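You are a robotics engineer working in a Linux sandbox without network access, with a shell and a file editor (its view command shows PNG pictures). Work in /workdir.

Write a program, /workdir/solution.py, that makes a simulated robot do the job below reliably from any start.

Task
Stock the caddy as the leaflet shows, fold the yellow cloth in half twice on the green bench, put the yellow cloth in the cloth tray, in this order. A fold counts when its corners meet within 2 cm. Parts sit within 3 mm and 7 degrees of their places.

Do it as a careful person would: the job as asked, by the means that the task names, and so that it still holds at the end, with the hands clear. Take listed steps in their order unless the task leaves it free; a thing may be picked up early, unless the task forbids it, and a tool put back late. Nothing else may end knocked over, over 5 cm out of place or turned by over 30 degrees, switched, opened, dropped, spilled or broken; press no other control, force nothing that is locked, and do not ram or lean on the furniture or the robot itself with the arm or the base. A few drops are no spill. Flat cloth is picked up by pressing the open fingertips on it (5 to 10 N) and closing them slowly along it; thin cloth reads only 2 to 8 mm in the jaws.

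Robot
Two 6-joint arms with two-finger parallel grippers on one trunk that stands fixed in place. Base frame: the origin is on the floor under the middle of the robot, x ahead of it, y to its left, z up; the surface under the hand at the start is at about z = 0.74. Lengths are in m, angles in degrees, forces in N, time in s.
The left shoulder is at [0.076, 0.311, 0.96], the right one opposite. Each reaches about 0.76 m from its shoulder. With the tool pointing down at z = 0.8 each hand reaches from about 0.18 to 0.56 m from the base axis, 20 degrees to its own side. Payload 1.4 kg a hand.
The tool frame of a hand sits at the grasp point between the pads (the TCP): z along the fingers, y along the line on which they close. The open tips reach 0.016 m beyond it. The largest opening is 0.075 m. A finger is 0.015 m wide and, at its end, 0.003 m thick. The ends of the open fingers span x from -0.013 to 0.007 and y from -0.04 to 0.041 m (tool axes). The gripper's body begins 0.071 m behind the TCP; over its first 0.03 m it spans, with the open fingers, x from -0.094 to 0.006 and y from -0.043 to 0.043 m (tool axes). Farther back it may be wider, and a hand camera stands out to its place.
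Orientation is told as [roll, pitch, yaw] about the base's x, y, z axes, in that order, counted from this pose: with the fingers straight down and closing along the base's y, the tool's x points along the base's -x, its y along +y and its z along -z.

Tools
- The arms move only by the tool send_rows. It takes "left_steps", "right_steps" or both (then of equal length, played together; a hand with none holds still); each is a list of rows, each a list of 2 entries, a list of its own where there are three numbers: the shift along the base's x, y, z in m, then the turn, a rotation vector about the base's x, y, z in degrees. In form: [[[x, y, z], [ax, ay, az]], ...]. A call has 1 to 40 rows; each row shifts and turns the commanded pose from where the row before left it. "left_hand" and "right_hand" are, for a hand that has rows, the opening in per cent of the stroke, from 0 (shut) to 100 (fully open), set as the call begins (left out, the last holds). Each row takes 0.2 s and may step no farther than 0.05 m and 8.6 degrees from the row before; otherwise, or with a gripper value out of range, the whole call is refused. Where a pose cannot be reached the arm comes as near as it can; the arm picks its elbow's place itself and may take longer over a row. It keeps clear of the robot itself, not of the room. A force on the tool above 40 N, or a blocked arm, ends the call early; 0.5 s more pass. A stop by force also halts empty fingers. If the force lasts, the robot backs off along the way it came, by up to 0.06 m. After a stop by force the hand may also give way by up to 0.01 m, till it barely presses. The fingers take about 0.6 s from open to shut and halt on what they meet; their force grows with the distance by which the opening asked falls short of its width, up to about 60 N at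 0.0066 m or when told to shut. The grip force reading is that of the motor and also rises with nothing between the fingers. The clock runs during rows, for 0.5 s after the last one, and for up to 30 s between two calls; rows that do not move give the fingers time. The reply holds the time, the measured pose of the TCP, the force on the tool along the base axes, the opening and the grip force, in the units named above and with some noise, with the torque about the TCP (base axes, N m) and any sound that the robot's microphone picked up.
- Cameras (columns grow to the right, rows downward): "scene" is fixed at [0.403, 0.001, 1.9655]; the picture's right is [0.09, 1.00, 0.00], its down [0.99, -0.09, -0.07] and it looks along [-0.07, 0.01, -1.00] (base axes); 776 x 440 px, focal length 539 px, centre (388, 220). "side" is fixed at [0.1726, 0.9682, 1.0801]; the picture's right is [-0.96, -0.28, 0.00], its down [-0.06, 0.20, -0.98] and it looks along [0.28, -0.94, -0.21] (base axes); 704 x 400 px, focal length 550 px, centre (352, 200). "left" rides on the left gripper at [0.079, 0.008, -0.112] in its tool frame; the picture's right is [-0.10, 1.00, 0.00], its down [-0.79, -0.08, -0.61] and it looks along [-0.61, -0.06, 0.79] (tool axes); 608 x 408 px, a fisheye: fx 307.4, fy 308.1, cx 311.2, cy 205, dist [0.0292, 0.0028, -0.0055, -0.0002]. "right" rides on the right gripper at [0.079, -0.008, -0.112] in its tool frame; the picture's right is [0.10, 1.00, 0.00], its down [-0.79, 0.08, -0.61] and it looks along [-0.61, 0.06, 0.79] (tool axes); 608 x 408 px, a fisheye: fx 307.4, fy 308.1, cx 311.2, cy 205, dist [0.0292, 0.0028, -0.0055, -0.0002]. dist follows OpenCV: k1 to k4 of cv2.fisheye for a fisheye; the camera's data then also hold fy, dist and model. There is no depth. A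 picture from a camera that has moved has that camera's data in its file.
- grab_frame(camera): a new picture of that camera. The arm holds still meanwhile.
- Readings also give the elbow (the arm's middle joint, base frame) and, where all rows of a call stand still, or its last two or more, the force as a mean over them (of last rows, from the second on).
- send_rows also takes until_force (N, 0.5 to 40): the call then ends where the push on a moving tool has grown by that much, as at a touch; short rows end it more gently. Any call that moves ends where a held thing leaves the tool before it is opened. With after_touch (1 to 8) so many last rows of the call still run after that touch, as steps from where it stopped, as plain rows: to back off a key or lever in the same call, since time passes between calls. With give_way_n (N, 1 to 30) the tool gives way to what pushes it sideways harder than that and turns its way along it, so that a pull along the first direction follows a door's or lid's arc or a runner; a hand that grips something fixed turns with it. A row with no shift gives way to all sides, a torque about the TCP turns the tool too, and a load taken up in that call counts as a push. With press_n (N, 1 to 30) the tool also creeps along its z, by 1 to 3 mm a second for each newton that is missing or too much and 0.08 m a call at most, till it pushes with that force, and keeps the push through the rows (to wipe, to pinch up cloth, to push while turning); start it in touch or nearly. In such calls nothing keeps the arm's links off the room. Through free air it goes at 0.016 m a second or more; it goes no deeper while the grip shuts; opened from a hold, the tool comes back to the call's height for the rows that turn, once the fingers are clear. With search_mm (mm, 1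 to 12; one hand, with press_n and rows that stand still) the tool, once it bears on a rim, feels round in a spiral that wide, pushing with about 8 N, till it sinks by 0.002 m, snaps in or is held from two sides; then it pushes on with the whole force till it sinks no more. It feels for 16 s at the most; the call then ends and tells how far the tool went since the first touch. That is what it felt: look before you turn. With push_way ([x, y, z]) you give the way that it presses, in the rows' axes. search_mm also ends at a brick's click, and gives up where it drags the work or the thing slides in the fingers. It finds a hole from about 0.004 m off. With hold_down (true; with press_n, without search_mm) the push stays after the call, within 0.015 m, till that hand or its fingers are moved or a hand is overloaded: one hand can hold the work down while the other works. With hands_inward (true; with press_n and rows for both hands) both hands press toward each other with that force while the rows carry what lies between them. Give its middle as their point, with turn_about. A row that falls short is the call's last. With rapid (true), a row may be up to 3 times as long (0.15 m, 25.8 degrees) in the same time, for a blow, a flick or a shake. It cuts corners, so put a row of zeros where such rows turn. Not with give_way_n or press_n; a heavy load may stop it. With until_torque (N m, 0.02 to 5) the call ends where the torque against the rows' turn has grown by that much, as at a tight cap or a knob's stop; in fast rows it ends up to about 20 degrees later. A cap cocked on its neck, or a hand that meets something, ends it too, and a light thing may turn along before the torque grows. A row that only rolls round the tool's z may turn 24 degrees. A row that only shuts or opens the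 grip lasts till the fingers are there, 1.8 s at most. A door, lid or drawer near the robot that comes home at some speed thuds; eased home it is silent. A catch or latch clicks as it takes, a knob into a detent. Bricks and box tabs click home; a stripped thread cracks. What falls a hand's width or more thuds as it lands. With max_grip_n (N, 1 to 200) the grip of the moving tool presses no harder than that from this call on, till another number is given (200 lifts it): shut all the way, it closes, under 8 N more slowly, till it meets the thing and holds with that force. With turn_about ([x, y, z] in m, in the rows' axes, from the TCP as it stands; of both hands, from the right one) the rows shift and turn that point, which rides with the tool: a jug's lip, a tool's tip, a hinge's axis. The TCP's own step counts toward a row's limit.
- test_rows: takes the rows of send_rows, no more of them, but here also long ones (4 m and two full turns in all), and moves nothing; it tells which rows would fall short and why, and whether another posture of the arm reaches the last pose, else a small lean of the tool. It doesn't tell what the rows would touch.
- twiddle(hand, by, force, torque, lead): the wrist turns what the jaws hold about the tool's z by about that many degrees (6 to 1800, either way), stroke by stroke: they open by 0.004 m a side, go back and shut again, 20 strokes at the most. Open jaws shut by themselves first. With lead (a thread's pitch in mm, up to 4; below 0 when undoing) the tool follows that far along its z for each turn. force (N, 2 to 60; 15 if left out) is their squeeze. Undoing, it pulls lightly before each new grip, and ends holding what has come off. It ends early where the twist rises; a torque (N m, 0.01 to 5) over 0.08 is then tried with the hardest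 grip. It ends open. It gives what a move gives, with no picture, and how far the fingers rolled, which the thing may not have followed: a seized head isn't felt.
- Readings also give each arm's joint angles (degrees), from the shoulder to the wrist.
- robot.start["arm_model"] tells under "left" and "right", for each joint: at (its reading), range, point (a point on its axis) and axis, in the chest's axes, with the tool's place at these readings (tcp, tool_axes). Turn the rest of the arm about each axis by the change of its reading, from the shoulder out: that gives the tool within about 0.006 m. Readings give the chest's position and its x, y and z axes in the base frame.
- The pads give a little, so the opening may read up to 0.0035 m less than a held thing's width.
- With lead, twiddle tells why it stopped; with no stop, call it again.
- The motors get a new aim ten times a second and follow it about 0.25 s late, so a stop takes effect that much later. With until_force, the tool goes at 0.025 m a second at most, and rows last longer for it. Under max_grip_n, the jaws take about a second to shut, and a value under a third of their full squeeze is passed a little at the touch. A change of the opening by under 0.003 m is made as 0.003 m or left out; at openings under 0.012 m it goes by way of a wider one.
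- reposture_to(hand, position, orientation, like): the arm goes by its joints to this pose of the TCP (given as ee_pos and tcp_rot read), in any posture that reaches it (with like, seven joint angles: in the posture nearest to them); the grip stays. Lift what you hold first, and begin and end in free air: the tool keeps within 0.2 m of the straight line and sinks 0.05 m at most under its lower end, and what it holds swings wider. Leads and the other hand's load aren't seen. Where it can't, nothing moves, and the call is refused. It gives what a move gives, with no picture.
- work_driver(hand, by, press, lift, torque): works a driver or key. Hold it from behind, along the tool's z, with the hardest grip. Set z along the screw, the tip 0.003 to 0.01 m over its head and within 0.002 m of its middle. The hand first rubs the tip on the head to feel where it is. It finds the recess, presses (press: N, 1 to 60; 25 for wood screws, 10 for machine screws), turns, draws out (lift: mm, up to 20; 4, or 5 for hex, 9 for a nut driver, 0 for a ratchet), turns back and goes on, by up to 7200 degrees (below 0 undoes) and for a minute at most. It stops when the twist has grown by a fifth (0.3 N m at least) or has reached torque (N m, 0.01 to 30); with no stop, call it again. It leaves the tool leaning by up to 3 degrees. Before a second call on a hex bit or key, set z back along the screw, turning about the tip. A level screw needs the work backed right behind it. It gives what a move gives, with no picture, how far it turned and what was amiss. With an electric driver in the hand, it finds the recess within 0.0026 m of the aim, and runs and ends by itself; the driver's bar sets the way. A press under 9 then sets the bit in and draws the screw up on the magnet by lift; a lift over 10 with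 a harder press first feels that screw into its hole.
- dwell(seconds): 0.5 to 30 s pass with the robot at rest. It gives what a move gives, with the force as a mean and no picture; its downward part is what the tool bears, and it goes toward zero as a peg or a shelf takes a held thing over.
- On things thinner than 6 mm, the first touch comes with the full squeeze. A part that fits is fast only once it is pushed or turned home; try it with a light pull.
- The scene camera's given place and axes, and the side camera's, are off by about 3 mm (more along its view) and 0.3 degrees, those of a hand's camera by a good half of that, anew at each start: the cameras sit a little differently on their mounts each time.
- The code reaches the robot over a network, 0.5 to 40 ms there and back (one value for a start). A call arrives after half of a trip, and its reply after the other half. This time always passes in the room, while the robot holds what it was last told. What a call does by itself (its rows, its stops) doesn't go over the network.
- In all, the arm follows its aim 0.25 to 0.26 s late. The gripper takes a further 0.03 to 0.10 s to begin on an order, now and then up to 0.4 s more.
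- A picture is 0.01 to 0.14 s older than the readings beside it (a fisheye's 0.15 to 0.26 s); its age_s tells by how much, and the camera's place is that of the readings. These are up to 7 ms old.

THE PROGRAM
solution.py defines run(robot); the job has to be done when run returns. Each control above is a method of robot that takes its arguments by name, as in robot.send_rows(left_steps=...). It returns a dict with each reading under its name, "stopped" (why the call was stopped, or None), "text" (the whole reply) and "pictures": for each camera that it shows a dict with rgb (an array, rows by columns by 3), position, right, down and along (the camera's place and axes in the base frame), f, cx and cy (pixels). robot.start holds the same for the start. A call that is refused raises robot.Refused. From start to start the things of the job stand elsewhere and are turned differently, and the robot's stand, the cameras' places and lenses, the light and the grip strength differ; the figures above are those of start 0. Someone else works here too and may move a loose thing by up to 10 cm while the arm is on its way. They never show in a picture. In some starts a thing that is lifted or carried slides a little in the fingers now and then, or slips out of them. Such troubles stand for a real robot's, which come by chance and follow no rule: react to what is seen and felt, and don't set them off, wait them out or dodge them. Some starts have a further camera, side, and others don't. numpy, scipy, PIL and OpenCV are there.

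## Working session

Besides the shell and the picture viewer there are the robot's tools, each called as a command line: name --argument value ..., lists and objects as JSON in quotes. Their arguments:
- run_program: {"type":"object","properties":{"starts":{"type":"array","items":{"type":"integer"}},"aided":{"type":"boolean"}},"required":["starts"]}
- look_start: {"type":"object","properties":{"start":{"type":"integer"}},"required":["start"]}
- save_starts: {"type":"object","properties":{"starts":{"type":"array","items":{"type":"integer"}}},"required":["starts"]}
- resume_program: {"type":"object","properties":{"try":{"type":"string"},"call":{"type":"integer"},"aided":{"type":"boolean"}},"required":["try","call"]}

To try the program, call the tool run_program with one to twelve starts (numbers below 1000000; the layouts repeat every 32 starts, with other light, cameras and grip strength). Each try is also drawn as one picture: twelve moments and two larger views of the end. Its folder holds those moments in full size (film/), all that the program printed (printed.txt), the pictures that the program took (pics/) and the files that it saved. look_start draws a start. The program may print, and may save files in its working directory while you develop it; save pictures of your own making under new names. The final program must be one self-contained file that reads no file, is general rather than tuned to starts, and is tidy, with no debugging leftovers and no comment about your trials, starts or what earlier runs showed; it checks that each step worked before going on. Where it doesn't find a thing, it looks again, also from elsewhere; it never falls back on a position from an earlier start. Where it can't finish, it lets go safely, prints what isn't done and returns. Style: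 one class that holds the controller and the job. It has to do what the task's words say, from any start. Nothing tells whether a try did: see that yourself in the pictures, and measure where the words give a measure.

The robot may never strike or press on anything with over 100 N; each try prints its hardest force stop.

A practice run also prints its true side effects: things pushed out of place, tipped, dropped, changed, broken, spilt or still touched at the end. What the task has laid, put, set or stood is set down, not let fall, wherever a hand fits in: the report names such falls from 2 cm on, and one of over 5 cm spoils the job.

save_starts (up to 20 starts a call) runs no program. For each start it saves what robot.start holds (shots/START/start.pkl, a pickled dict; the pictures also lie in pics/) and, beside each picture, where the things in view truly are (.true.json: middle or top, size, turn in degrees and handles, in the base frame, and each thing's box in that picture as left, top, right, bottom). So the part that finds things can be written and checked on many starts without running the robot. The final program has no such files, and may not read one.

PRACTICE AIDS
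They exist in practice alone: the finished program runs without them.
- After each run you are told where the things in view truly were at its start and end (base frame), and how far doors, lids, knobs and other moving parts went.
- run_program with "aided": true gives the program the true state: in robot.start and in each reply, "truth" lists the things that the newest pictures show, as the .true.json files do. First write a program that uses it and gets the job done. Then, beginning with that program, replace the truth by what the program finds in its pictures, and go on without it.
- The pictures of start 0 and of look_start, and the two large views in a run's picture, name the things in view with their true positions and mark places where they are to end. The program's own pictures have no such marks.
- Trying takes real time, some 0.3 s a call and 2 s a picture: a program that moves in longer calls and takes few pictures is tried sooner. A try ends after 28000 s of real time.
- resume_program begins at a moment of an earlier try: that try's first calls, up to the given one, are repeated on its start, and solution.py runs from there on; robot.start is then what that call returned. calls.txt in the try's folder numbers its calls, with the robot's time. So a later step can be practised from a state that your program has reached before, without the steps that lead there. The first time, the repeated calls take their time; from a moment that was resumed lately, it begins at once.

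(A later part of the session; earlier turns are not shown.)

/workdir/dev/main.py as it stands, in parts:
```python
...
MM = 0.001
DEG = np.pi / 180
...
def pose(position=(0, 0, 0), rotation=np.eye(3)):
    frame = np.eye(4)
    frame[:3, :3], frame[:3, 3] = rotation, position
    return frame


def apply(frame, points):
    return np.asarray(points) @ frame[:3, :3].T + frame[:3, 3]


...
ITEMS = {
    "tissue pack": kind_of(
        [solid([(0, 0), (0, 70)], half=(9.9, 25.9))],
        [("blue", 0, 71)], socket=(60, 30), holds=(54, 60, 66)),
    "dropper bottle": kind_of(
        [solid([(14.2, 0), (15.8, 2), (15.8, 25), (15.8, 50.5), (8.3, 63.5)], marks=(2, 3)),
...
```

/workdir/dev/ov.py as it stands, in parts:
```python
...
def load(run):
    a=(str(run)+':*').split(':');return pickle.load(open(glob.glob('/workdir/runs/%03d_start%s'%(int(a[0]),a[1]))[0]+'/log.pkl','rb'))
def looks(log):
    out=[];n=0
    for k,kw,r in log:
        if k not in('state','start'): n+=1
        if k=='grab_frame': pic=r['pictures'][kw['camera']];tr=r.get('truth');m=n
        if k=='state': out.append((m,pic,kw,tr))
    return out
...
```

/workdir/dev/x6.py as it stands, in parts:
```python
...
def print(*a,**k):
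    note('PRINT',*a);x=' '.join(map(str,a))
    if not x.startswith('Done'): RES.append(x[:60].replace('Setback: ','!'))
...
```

```bash
cd /workdir/dev; cat > slides.py <<'E'
# true slides of held items: item centre in the estimated tool frame
from ov import *
import os
np.set_printoptions(precision=1,suppress=True)
TN={'tissue pack':'blue tissue pack','air blower':'red air blower','inspection torch':'purple inspection torch'}
for d in sorted(glob.glob('/workdir/runs/01[234]_*')+glob.glob('/workdir/runs/038_*')):
  run='%d:%s'%(int(d.split('/')[-1][:3]),d.split('start')[1])
  try: L=load(run)
  except Exception: continue
  prev={};n_h=0
  for m,p,st,tr in looks(L):
    T={t['name']:t for t in tr or []}
    now={}
    for n,par in st.get('parents',{}).items():
      if par!='left' or TN.get(n,n) not in T: continue
      t=T[TN.get(n,n)];F=st['frames'];c=apply(inv(F['left']),t['centre'])*1000
      e=apply(inv(F['caddy']@pose(np.r_[ITEMS[n].socket,10.5]*MM)),F[n][:3,3])*1000
      now[n]=(m,c,t['tilt'],e,np.arccos(min(1,F[n][2,2]))/DEG);n_h+=n not in prev
      if n in prev:
        a=prev[n];near=min(norm(e),norm(a[3]))<34 
        if norm(c-a[1])>4.5 and not near: print(run,n[:3],a[0],m,'centre',a[1],'->',c,'tilt',a[2],t['tilt'],'est tilt %.0f %.0f'%(a[4],now[n][4]),'gap %.1f'%(st['gap']['left']*1000),'z %.0f'%e[2],n in st['seen'])
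    prev=now
  print('  ',run,'holds',n_h)
E
python slides.py 2>&1 | cut -c1-170
```

```text
12:0 tis 63 65 centre [-0.4  0.2 25.1] -> [ 3.6  3.8 25.3] tilt 0 0 est tilt 1 1 gap 50.4 z 52 True
12:0 swa 107 109 centre [ 0.2  4.2 26.3] -> [-0.6  0.1 24.5] tilt 0 0 est tilt 0 0 gap 22.6 z 51 True
12:0 fin 129 131 centre [ 0.6  3.  16.8] -> [ 1.1 -2.9 16.4] tilt 0 1 est tilt 0 0 gap 37.9 z 56 True
   12:0 holds 6
12:10 fin 112 114 centre [18.2  0.6  8.9] -> [21.4  2.5  4.7] tilt 0 0 est tilt 1 0 gap 38.8 z 65 True
12:10 fin 114 116 centre [21.4  2.5  4.7] -> [22.9  1.6  9.8] tilt 0 20 est tilt 0 19 gap 38.8 z 118 True
12:10 fin 116 118 centre [22.9  1.6  9.8] -> [29.7  2.7  7.4] tilt 20 0 est tilt 19 1 gap 38.8 z 70 True
12:10 fin 118 120 centre [29.7  2.7  7.4] -> [21.7  1.5 10.5] tilt 0 20 est tilt 1 21 gap 38.8 z 109 True
12:10 fin 120 122 centre [21.7  1.5 10.5] -> [20.8  2.4  5.1] tilt 20 1 est tilt 21 1 gap 38.8 z 45 True
12:10 swa 222 224 centre [21.9  2.3 15.6] -> [28.1  2.5 13.1] tilt 1 1 est tilt 1 0 gap 22.7 z 63 True
12:10 swa 224 226 centre [28.1  2.5 13.1] -> [25.2  2.4 16.8] tilt 1 19 est tilt 0 18 gap 22.7 z 99 True
12:10 swa 226 228 centre [25.2  2.4 16.8] -> [24.8  2.7 11.7] tilt 19 0 est tilt 18 1 gap 22.7 z 66 True
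12:10 swa 228 230 centre [24.8  2.7 11.7] -> [27.1  2.2 18.8] tilt 0 18 est tilt 1 19 gap 22.7 z 100 True
12:10 swa 230 232 centre [27.1  2.2 18.8] -> [25.4  2.  13.7] tilt 18 2 est tilt 19 2 gap 22.7 z 49 True
12:10 swa 232 234 centre [25.4  2.  13.7] -> [27.1  1.6 18.6] tilt 2 18 est tilt 2 19 gap 22.7 z 100 True
12:10 swa 234 236 centre [27.1  1.6 18.6] -> [25.4  2.5 13.7] tilt 18 2 est tilt 19 1 gap 22.7 z 53 True
12:10 swa 236 238 centre [25.4  2.5 13.7] -> [26.3  1.7 19.4] tilt 2 18 est tilt 1 19 gap 22.7 z 102 True
12:10 swa 238 240 centre [26.3  1.7 19.4] -> [25.8  1.6 13.9] tilt 18 1 est tilt 19 1 gap 22.7 z 45 True
12:10 swa 240 242 centre [25.8  1.6 13.9] -> [26.5  2.1 18.3] tilt 1 18 est tilt 1 17 gap 22.7 z 100 True
12:10 swa 242 244 centre [26.5  2.1 18.3] -> [25.9  1.7 13.6] tilt 18 1 est tilt 17 0 gap 22.7 z 57 True
12:10 swa 244 246 centre [25.9  1.7 13.6] -> [26.6  1.6 18.4] tilt 1 18 est tilt 0 17 gap 22.7 z 97 True
12:10 swa 246 248 centre [26.6  1.6 18.4] -> [24.4  1.6 14.4] tilt 18 1 est tilt 17 1 gap 22.7 z 55 True
12:10 swa 248 250 centre [24.4  1.6 14.4] -> [27.2  1.4 19.5] tilt 1 16 est tilt 1 14 gap 22.7 z 102 True
12:10 swa 252 254 centre [26.2  3.2 15.7] -> [26.7  1.4 20.2] tilt 0 17 est tilt 1 15 gap 22.7 z 97 True
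12:10 swa 254 256 centre [26.7  1.4 20.2] -> [32.1  3.1 19.4] tilt 17 2 est tilt 15 0 gap 22.7 z 55 True
12:10 swa 256 258 centre [32.1  3.1 19.4] -> [26.7  1.5 19.1] tilt 2 16 est tilt 0 14 gap 22.7 z 97 True
   12:10 holds 5
12:17 tis 19 21 centre [11.7  4.1 20.7] -> [16.3  0.3 22.2] tilt 0 1 est tilt 0 1 gap 53.2 z 19 True
   12:17 holds 2
   12:2 holds 0
13:1 air 19 21 centre [-8.6 -8.1 -2.7] -> [-13.5   1.9  -1. ] tilt 0 2 est tilt 2 1 gap 35.5 z 53 True
13:1 dro 41 43 centre [-14.9   6.2   8.2] -> [-15.1   1.6   8.1] tilt 1 2 est tilt 1 2 gap 31.1 z 45 True
13:1 tis 63 65 centre [-13.1   9.6  22.4] -> [-13.  -1.  23.] tilt 1 0 est tilt 1 0 gap 19.1 z 56 True
13:1 swa 107 109 centre [-1.6 -9.1 28.1] -> [-3.7  5.2 27. ] tilt 1 0 est tilt 1 0 gap 22.2 z 56 True
13:1 fin 129 131 centre [-11.2  -6.4  24.5] -> [-10.    2.3  18.7] tilt 1 1 est tilt 1 1 gap 38.2 z 44 True
   13:1 holds 6
13:10 fin 133 135 centre [23.1 -0.2 11. ] -> [31.3  1.2  9.7] tilt 1 1 est tilt 1 0 gap 38.5 z 58 True
13:10 fin 135 137 centre [31.3  1.2  9.7] -> [25.7  0.2 12.7] tilt 1 19 est tilt 0 20 gap 38.5 z 112 True
13:10 fin 137 139 centre [25.7  0.2 12.7] -> [24.8  1.3  7.2] tilt 19 1 est tilt 20 0 gap 38.5 z 66 True
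13:10 fin 139 141 centre [24.8  1.3  7.2] -> [25.2  0.5 12.6] tilt 1 19 est tilt 0 19 gap 38.5 z 112 True
13:10 fin 141 143 centre [25.2  0.5 12.6] -> [25.3  1.   6.6] tilt 19 1 est tilt 19 0 gap 38.5 z 58 True
13:10 fin 153 155 centre [27.4  2.3  4.9] -> [26.3  0.2 12.8] tilt 1 19 est tilt 0 20 gap 38.5 z 114 True
13:10 fin 155 157 centre [26.3  0.2 12.8] -> [25.7  1.5  7.9] tilt 19 2 est tilt 20 1 gap 38.5 z 70 True
13:10 fin 157 159 centre [25.7  1.5  7.9] -> [26.2 -0.  12.9] tilt 2 20 est tilt 1 20 gap 38.5 z 115 True
13:10 fin 159 161 centre [26.2 -0.  12.9] -> [24.1  0.8  8.1] tilt 20 0 est tilt 20 1 gap 38.5 z 61 True
   13:10 holds 4
13:17 tis 19 21 centre [13.5 -3.2 13.7] -> [12.8  4.3 15.9] tilt 0 1 est tilt 0 0 gap 19.1 z 20 False
   13:17 holds 1
13:19 tis 38 40 centre [-9.1  5.2 19.3] -> [-5.7  9.9 20.1] tilt 1 1 est tilt 1 0 gap 19.0 z 19 True
13:19 tis 58 60 centre [ 8.8 10.3 23.6] -> [ 5.8  0.2 21.8] tilt 1 1 est tilt 0 1 gap 19.2 z 49 True
13:19 ins 105 107 centre [ 3.6 -8.4 24.9] -> [ 0.  -2.4 22.3] tilt 1 3 est tilt 1 2 gap 19.9 z 48 True
13:19 swa 127 129 centre [ 2.3 -0.6 32.3] -> [-1.7 -0.9 25.6] tilt 1 1 est tilt 1 1 gap 22.8 z 54 True
   13:19 holds 7
13:2 tis 30 33 centre [ 9.7 -5.4 13.7] -> [16.4 -0.5 11.8] tilt 1 1 est tilt 3 0 gap 50.4 z 21 False
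   13:2 holds 1
13:23 tis 19 21 centre [ 7.8  3.6 14. ] -> [ 9.  -3.6 14.3] tilt 1 2 est tilt 2 0 gap 50.7 z 19 True
13:23 tis 45 47 centre [28.2  0.3 12.9] -> [26.2  3.9 10.5] tilt 25 2 est tilt 27 1 gap 19.0 z 49 True
   13:23 holds 7
13:24 tis 71 73 centre [-5.3  0.8 15. ] -> [ 4.7  9.  12.5] tilt 1 2 est tilt 3 1 gap 50.3 z 49 True
13:24 swa 125 127 centre [-0.6 -2.7 27.6] -> [-0.6  5.5 27.1] tilt 0 0 est tilt 0 1 gap 22.4 z 46 True
13:24 fin 147 149 centre [-6.8  9.  18.7] -> [-4.4 -2.3 21.5] tilt 1 1 est tilt 1 2 gap 37.8 z 44 True
   13:24 holds 6
13:27 dro 49 54 centre [ 8.8 -0.3 -0.4] -> [19.8 -5.1 27.7] tilt 0 0 est tilt 1 1 gap 19.0 z 52 False
13:27 tis 95 97 centre [ 7.8 -9.  14.6] -> [14.6 -1.6 12.6] tilt 0 0 est tilt 1 2 gap 50.4 z 50 True
13:27 fin 161 163 centre [12.3 -5.8 15.1] -> [  6.1 -11.7  16.3] tilt 0 1 est tilt 0 0 gap 38.1 z 53 True
   13:27 holds 6
13:28 tis 21 23 centre [ 4.1  6.6 18.1] -> [-1.9  1.7 17.6] tilt 1 1 est tilt 1 2 gap 50.4 z 51 True
13:28 dro 79 81 centre [-1.5 14.   3.2] -> [-10.6   2.6   4. ] tilt 1 0 est tilt 1 1 gap 31.1 z 54 True
13:28 air 101 103 centre [-12.7  -5.7  -1.6] -> [-14.5   2.3  -1.5] tilt 2 1 est tilt 2 2 gap 36.3 z 50 True
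13:28 fin 127 129 centre [ 0.2  9.8 21.3] -> [-2.8  9.6 11.5] tilt 0 1 est tilt 0 2 gap 38.2 z 37 True
13:28 ins 175 177 centre [-4.5 -5.1 21.7] -> [-3.   9.2 19.9] tilt 2 1 est tilt 2 1 gap 19.7 z 49 True
   13:28 holds 6
   13:31 holds 2
13:5 tis 21 23 centre [ 5.7  5.1 18. ] -> [ 4.5 -2.7 18.5] tilt 0 2 est tilt 2 0 gap 50.4 z 53 True
13:5 dro 43 45 centre [-1.9 10.7  2.6] -> [-10.4   6.1   7.5] tilt 1 0 est tilt 1 1 gap 31.0 z 54 True
13:5 fin 87 89 centre [-1.7  4.  23.4] -> [ 9.1  9.5 11.4] tilt 1 13 est tilt 0 6 gap 37.7 z 37 True
13:5 fin 109 111 centre [15.5  7.4  9.8] -> [-23.7   8.1   1.4] tilt 2 22 est tilt 2 25 gap 37.7 z 127 True
13:5 fin 111 113 centre [-23.7   8.1   1.4] -> [ 0.3  3.5 16.9] tilt 22 27 est tilt 25 25 gap 37.7 z 125 True
13:5 fin 113 115 centre [ 0.3  3.5 16.9] -> [16.4  9.3  2.1] tilt 27 17 est tilt 25 3 gap 37.7 z 35 True
13:5 fin 115 117 centre [16.4  9.3  2.1] -> [-28.8   8.1  -6.9] tilt 17 35 est tilt 3 37 gap 37.7 z 133 True
13:5 fin 117 119 centre [-28.8   8.1  -6.9] -> [ 3.8  3.  13.1] tilt 35 41 est tilt 37 38 gap 37.7 z 132 True
13:5 fin 119 121 centre [ 3.8  3.  13.1] -> [20.7 12.   6. ] tilt 41 4 est tilt 38 2 gap 37.7 z 14 True
13:5 fin 139 141 centre [12.2 13.5 14. ] -> [ 6.9  9.3 16.8] tilt 1 1 est tilt 0 1 gap 38.0 z 47 True
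   13:5 holds 5
13:8 tis 19 21 centre [ 2.2  2.6 16.3] -> [ 4.1 -4.  17.2] tilt 1 0 est tilt 1 0 gap 19.1 z 54 True
   13:8 holds 1
   14:0 holds 0
   14:11 holds 0
   14:14 holds 0
   14:30 holds 0
   14:4 holds 0
   14:8 holds 0
38:10 tis 19 21 centre [13.  -5.2 11. ] -> [15.2  0.3 13.8] tilt 1 0 est tilt 1 1 gap 19.2 z 49 True
38:10 fin 101 103 centre [18.6  1.1 13.5] -> [21.4  4.7  9.2] tilt 1 1 est tilt 1 1 gap 38.5 z 73 True
38:10 fin 104 106 centre [21.3  5.2  8.7] -> [22.5  2.2 14.5] tilt 1 19 est tilt 1 18 gap 38.5 z 116 True
38:10 fin 106 108 centre [22.5  2.2 14.5] -> [19.   3.9  9.1] tilt 19 1 est tilt 18 1 gap 38.5 z 51 True
38:10 swa 137 139 centre [25.5  1.9 19.9] -> [26.8  6.  16.8] tilt 1 1 est tilt 2 1 gap 22.7 z 67 True
38:10 swa 140 142 centre [26.9  6.1 17. ] -> [28.8  2.  19.1] tilt 1 18 est tilt 1 16 gap 22.7 z 97 True
38:10 swa 142 144 centre [28.8  2.  19.1] -> [26.4  5.  16.1] tilt 18 2 est tilt 16 0 gap 22.7 z 61 True
38:10 swa 145 147 centre [22.8  5.  14.9] -> [28.1  3.2 18.7] tilt 1 18 est tilt 0 16 gap 22.7 z 99 True
38:10 swa 150 152 centre [27.4  6.  16.5] -> [29.4  3.1 19.4] tilt 1 19 est tilt 0 16 gap 22.7 z 99 True
38:10 swa 176 178 centre [27.8  2.5 19. ] -> [26.7  6.  16.1] tilt 18 1 est tilt 16 0 gap 22.7 z 60 True
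38:10 swa 179 181 centre [26.8  6.  16.2] -> [27.8  1.9 18.8] tilt 1 19 est tilt 1 17 gap 22.7 z 97 True
38:10 swa 181 183 centre [27.8  1.9 18.8] -> [26.   4.6 15. ] tilt 19 2 est tilt 17 1 gap 22.7 z 50 True
38:10 swa 205 207 centre [25.   5.9 18.8] -> [26.7  3.7 14.4] tilt 1 2 est tilt 1 0 gap 22.7 z 56 True
38:10 swa 208 210 centre [24.7  3.9 13.8] -> [27.6  2.7 18.2] tilt 2 17 est tilt 1 15 gap 22.7 z 104 True
38:10 swa 210 212 centre [27.6  2.7 18.2] -> [25.3  3.9 13.9] tilt 17 1 est tilt 15 1 gap 22.7 z 60 True
38:10 swa 212 213 centre [25.3  3.9 13.9] -> [20.4  4.2 13. ] tilt 1 0 est tilt 1 1 gap 22.7 z 61 True
38:10 swa 213 215 centre [20.4  4.2 13. ] -> [27.1  2.9 19.1] tilt 0 18 est tilt 1 16 gap 22.7 z 98 True
38:10 swa 215 217 centre [27.1  2.9 19.1] -> [26.6  3.7 14. ] tilt 18 2 est tilt 16 1 gap 22.7 z 52 True
38:10 ins 243 245 centre [16.2 -0.2  9.6] -> [17.9  5.   8.1] tilt 1 1 est tilt 1 1 gap 20.3 z 58 True
   38:10 holds 8
38:13 air 74 76 centre [-5.1  3.8 -4.6] -> [-4.9 -2.3 -4. ] tilt 1 2 est tilt 2 0 gap 35.7 z 55 True
38:13 swa 170 172 centre [ 6.7  3.  26.6] -> [ 6.8 -1.6 26. ] tilt 1 1 est tilt 0 0 gap 22.9 z 54 True
38:13 ins 218 220 centre [-18.9  -0.1  23.3] -> [-21.1  -3.8  18.4] tilt 88 0 est tilt 88 0 gap 20.8 z 17 True
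38:13 ins 237 239 centre [ 4.6  4.5 20. ] -> [ 3.8 -2.3 19. ] tilt 1 1 est tilt 1 0 gap 19.8 z 52 True
   38:13 holds 7
38:17 tis 38 40 centre [10.6  7.7 16.8] -> [14.9  1.1 14.3] tilt 1 2 est tilt 2 1 gap 50.6 z 52 True
38:17 fin 107 109 centre [13.7  1.2 15.4] -> [13.9 -3.1 17.8] tilt 1 2 est tilt 0 2 gap 38.5 z 49 True
   38:17 holds 7
38:19 dro 114 116 centre [-8.  -1.5 13.7] -> [-2.8  2.7 14.3] tilt 1 1 est tilt 3 1 gap 31.1 z 40 True
38:19 tis 137 139 centre [-8.4  5.9 20.4] -> [-4.6 10.4 21.6] tilt 1 1 est tilt 1 0 gap 19.0 z 17 True
38:19 tis 156 158 centre [10.8 10.2 24.6] -> [ 6.6 -0.6 23.8] tilt 0 2 est tilt 0 3 gap 19.2 z 47 True
38:19 ins 179 181 centre [-0.1 -9.2 25.4] -> [-1.5 -5.  23.5] tilt 1 2 est tilt 1 1 gap 20.1 z 51 True
38:19 fin 202 204 centre [-2.8 -2.5 23.3] -> [-0.4  4.8 24.2] tilt 1 4 est tilt 0 4 gap 38.1 z 34 True
38:19 swa 225 227 centre [-0.5  0.9 32.7] -> [-1.5 -0.2 27.8] tilt 1 2 est tilt 1 2 gap 23.0 z 44 True
   38:19 holds 7
38:2 tis 38 40 centre [12.1 -1.3 14.4] -> [ 6.7 -2.7 15. ] tilt 1 1 est tilt 0 1 gap 19.2 z 48 True
38:2 swa 262 264 centre [29.  -5.1  8. ] -> [33.2 -2.9  9.3] tilt 89 87 est tilt 93 90 gap 22.8 z 31 True
   38:2 holds 10
38:27 tis 79 81 centre [ 6.8 -9.2 20. ] -> [15.6 -3.3 18.2] tilt 0 0 est tilt 0 2 gap 50.4 z 51 True
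38:27 fin 157 159 centre [10.3 -5.9 15.7] -> [  3.2 -10.3  16.5] tilt 0 0 est tilt 0 0 gap 38.2 z 52 True
   38:27 holds 6
38:29 tis 19 21 centre [-1.1 -0.4 18.3] -> [ 1.6 -4.1 16.4] tilt 0 1 est tilt 1 1 gap 19.2 z 54 True
38:29 tis 98 100 centre [ 0.2  3.8 18.3] -> [ 3.7 -4.2 16.4] tilt 0 2 est tilt 1 1 gap 19.2 z 45 True
38:29 dro 130 132 centre [-9.8 -0.3  4.1] -> [-6.8 -3.9  2.7] tilt 0 0 est tilt 0 0 gap 31.2 z 52 True
38:29 air 159 161 centre [-11.1   2.   -4.4] -> [-9.1 -7.  -5.8] tilt 2 1 est tilt 1 0 gap 36.2 z 53 True
38:29 fin 182 184 centre [ 0.1  8.7 19.3] -> [-1.9 -4.  18.2] tilt 0 1 est tilt 0 0 gap 38.0 z 54 True
38:29 swa 230 232 centre [-38.3   1.5  12.9] -> [-33.6  -7.1  14.7] tilt 89 90 est tilt 88 89 gap 22.8 z 32 True
38:29 ins 291 293 centre [-1.6  2.7 24.2] -> [ 0.2 -3.9 23.1] tilt 0 1 est tilt 0 1 gap 20.2 z 51 True
   38:29 holds 10
38:3 tis 44 46 centre [ 9.2  5.1 15. ] -> [ 9.7 -1.2 16.8] tilt 1 0 est tilt 1 0 gap 19.1 z 54 True
38:3 ins 181 183 centre [ 7.8 -0.2 17.1] -> [10.6 -1.3 20.9] tilt 8 9 est tilt 0 0 gap 20.2 z 21 True
   38:3 holds 7
   38:31 holds 6
38:5 tis 25 27 centre [ 2.8  9.1 18.9] -> [ 0.9 -1.4 18.7] tilt 0 1 est tilt 0 2 gap 50.5 z 53 True
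38:5 dro 73 75 centre [-0.4 13.8  5.6] -> [-7.  10.   8.5] tilt 1 2 est tilt 0 1 gap 31.2 z 50 True
38:5 fin 124 126 centre [ 1.7  6.  25.7] -> [12.4 10.8 18.5] tilt 1 1 est tilt 2 1 gap 38.5 z 46 True
   38:5 holds 7
38:7 tis 69 71 centre [ 2.5 -5.  14.6] -> [ 6.5 -1.9 12.1] tilt 1 1 est tilt 0 1 gap 19.1 z 50 True
38:7 fin 187 189 centre [28.3  0.5  2. ] -> [26.3  4.3  3.7] tilt 89 89 est tilt 90 90 gap 38.4 z 34 True
38:7 fin 206 208 centre [16.8  2.4 16.1] -> [18.6 -1.7 11.4] tilt 89 5 est tilt 84 0 gap 38.4 z 15 True
   38:7 holds 9
38:8 tis 21 23 centre [ 6.2 -3.9 19.4] -> [ 6.1  4.5 18.9] tilt 0 2 est tilt 2 1 gap 50.4 z 51 True
38:8 dro 95 97 centre [-1.2  4.2  2.9] -> [ 2.5 -3.1  1.8] tilt 0 1 est tilt 1 1 gap 31.1 z 50 True
38:8 fin 380 382 centre [ 7.1 -5.1 18.8] -> [10.6  2.5 13.9] tilt 0 1 est tilt 0 0 gap 38.3 z 53 True
38:8 swa 405 407 centre [ 7.4 -4.8 25.3] -> [11.8 -0.4 22.4] tilt 1 0 est tilt 0 1 gap 22.9 z 50 True
   38:8 holds 6
```

```bash
cd /workdir/dev; grep -E '^\[(10[0-9]|11[0-3]|13[7-9]|14[0-9]) ' ../runs/038_start10/log.txt | cut -c1-190; python ov.py 38:10 "[103,108,139,144]"
```

```text
[101 250] look left 2.3s cad 0.62/0.54/1.6; tis 0.75/0.73/1.2; fin 0.70/0.69/0.7; swa 0.78/0.77/0.8; ins 0.90/0.90/0.7
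[101 250] << pick ('finger cot jar',) True gap 38.5
[103 257] look left 2.2s dro 0.75/0.55/1.9; fin 0.66/0.66/1.3
[104 257] look left 1.8s dro 0.77/0.59/1.2; fin 0.67/0.67/0.5
[104 257] find caddy (0.14, False) {} False  []
[106 263] look left 2.0s cad 0.58/0.53/1.1; tis 0.92/0.91/1.0; air 0.55/0.55/1.8; fin 0.62/0.62/1.4; ins 0.85/0.84/0.9
[106 263] << search_for ('caddy',) None gap 38.5
[106 263] << insert ('finger cot jar',) None gap 38.5
[108 266] look left 2.0s cad 0.70/0.67/1.7; tis 0.88/0.88/1.8; dro 0.65/0.59/1.4; fin 0.68/0.67/0.9
[108 266]      at finger cot jar [-2.4  6.6 51.4] tip 1.5 F [-11.7  -0.2  -0.9]
[109 266] look left 2.5s cad 0.75/0.72/2.4; tis 0.85/0.85/1.5; dro 0.70/0.66/1.4; fin 0.69/0.68/0.5
[111 268] look left 1.9s cad 0.71/0.67/1.2; tis 0.81/0.81/1.8; dro 0.62/0.55/2.3; fin 0.73/0.73/1.1
[111 268]      at finger cot jar [ 0.6  1.2 29. ] tip 0.3 F [-1.1  0.4  0.3]
[113 270] look left 1.8s cad 0.69/0.64/1.2; tis 0.85/0.85/1.1; dro 0.64/0.56/2.1; fin 0.71/0.71/1.3
[113 270]      at finger cot jar [ 1.1 -0.5 21.4] tip 0.3 F [-0.7 -0.3  2.1]
[137 296] look left 1.7s cad 0.68/0.58/1.8; tis 0.84/0.80/0.8; dro 0.76/0.51/1.1; air 0.46/0.45/1.2; fin 0.82/0.76/0.4; swa 0.67/0.62/1.5
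[137 296] << pick ('swab tube',) True gap 22.7
[139 302] look left 2.3s tis 0.94/0.62/0.3; fin 0.85/0.77/0.7; swa 0.73/0.66/0.3
[140 302] look left 1.9s tis 0.95/0.62/0.2; fin 0.85/0.77/0.4; swa 0.71/0.64/0.3
[140 302] find caddy (0.14, False) {} False  []
[142 308] look left 2.4s cad 0.65/0.61/1.4; tis 0.86/0.85/0.5; dro 0.83/0.57/0.8; air 0.49/0.49/3.1; fin 0.78/0.72/0.8; swa 0.62/0.62/1.7; ins 0.85/0.85/0.7
[142 308] << search_for ('caddy',) None gap 22.7
[142 308] << insert ('swab tube',) None gap 22.7
[144 312] look left 1.8s tis 0.93/0.87/0.6; fin 0.88/0.81/0.7; swa 0.73/0.66/0.6
[145 312] look left 2.2s tis 0.92/0.83/2.7; fin 0.88/0.83/1.2; swa 0.76/0.69/0.7
[145 312] find caddy (0.14, False) {} False  []
[147 317] look left 1.9s cad 0.66/0.61/1.2; tis 0.87/0.85/0.5; dro 0.73/0.49/0.6; air 0.51/0.51/4.0; fin 0.76/0.69/0.7; swa 0.60/0.59/2.7; ins 0.84/0.84/1.6
[147 317] << search_for ('caddy',) None gap 22.7
[147 317] << insert ('swab tube',) None gap 22.7
[149 321] look left 2.1s tis 0.94/0.74/0.4; fin 0.83/0.76/0.7; swa 0.67/0.61/2.5
```

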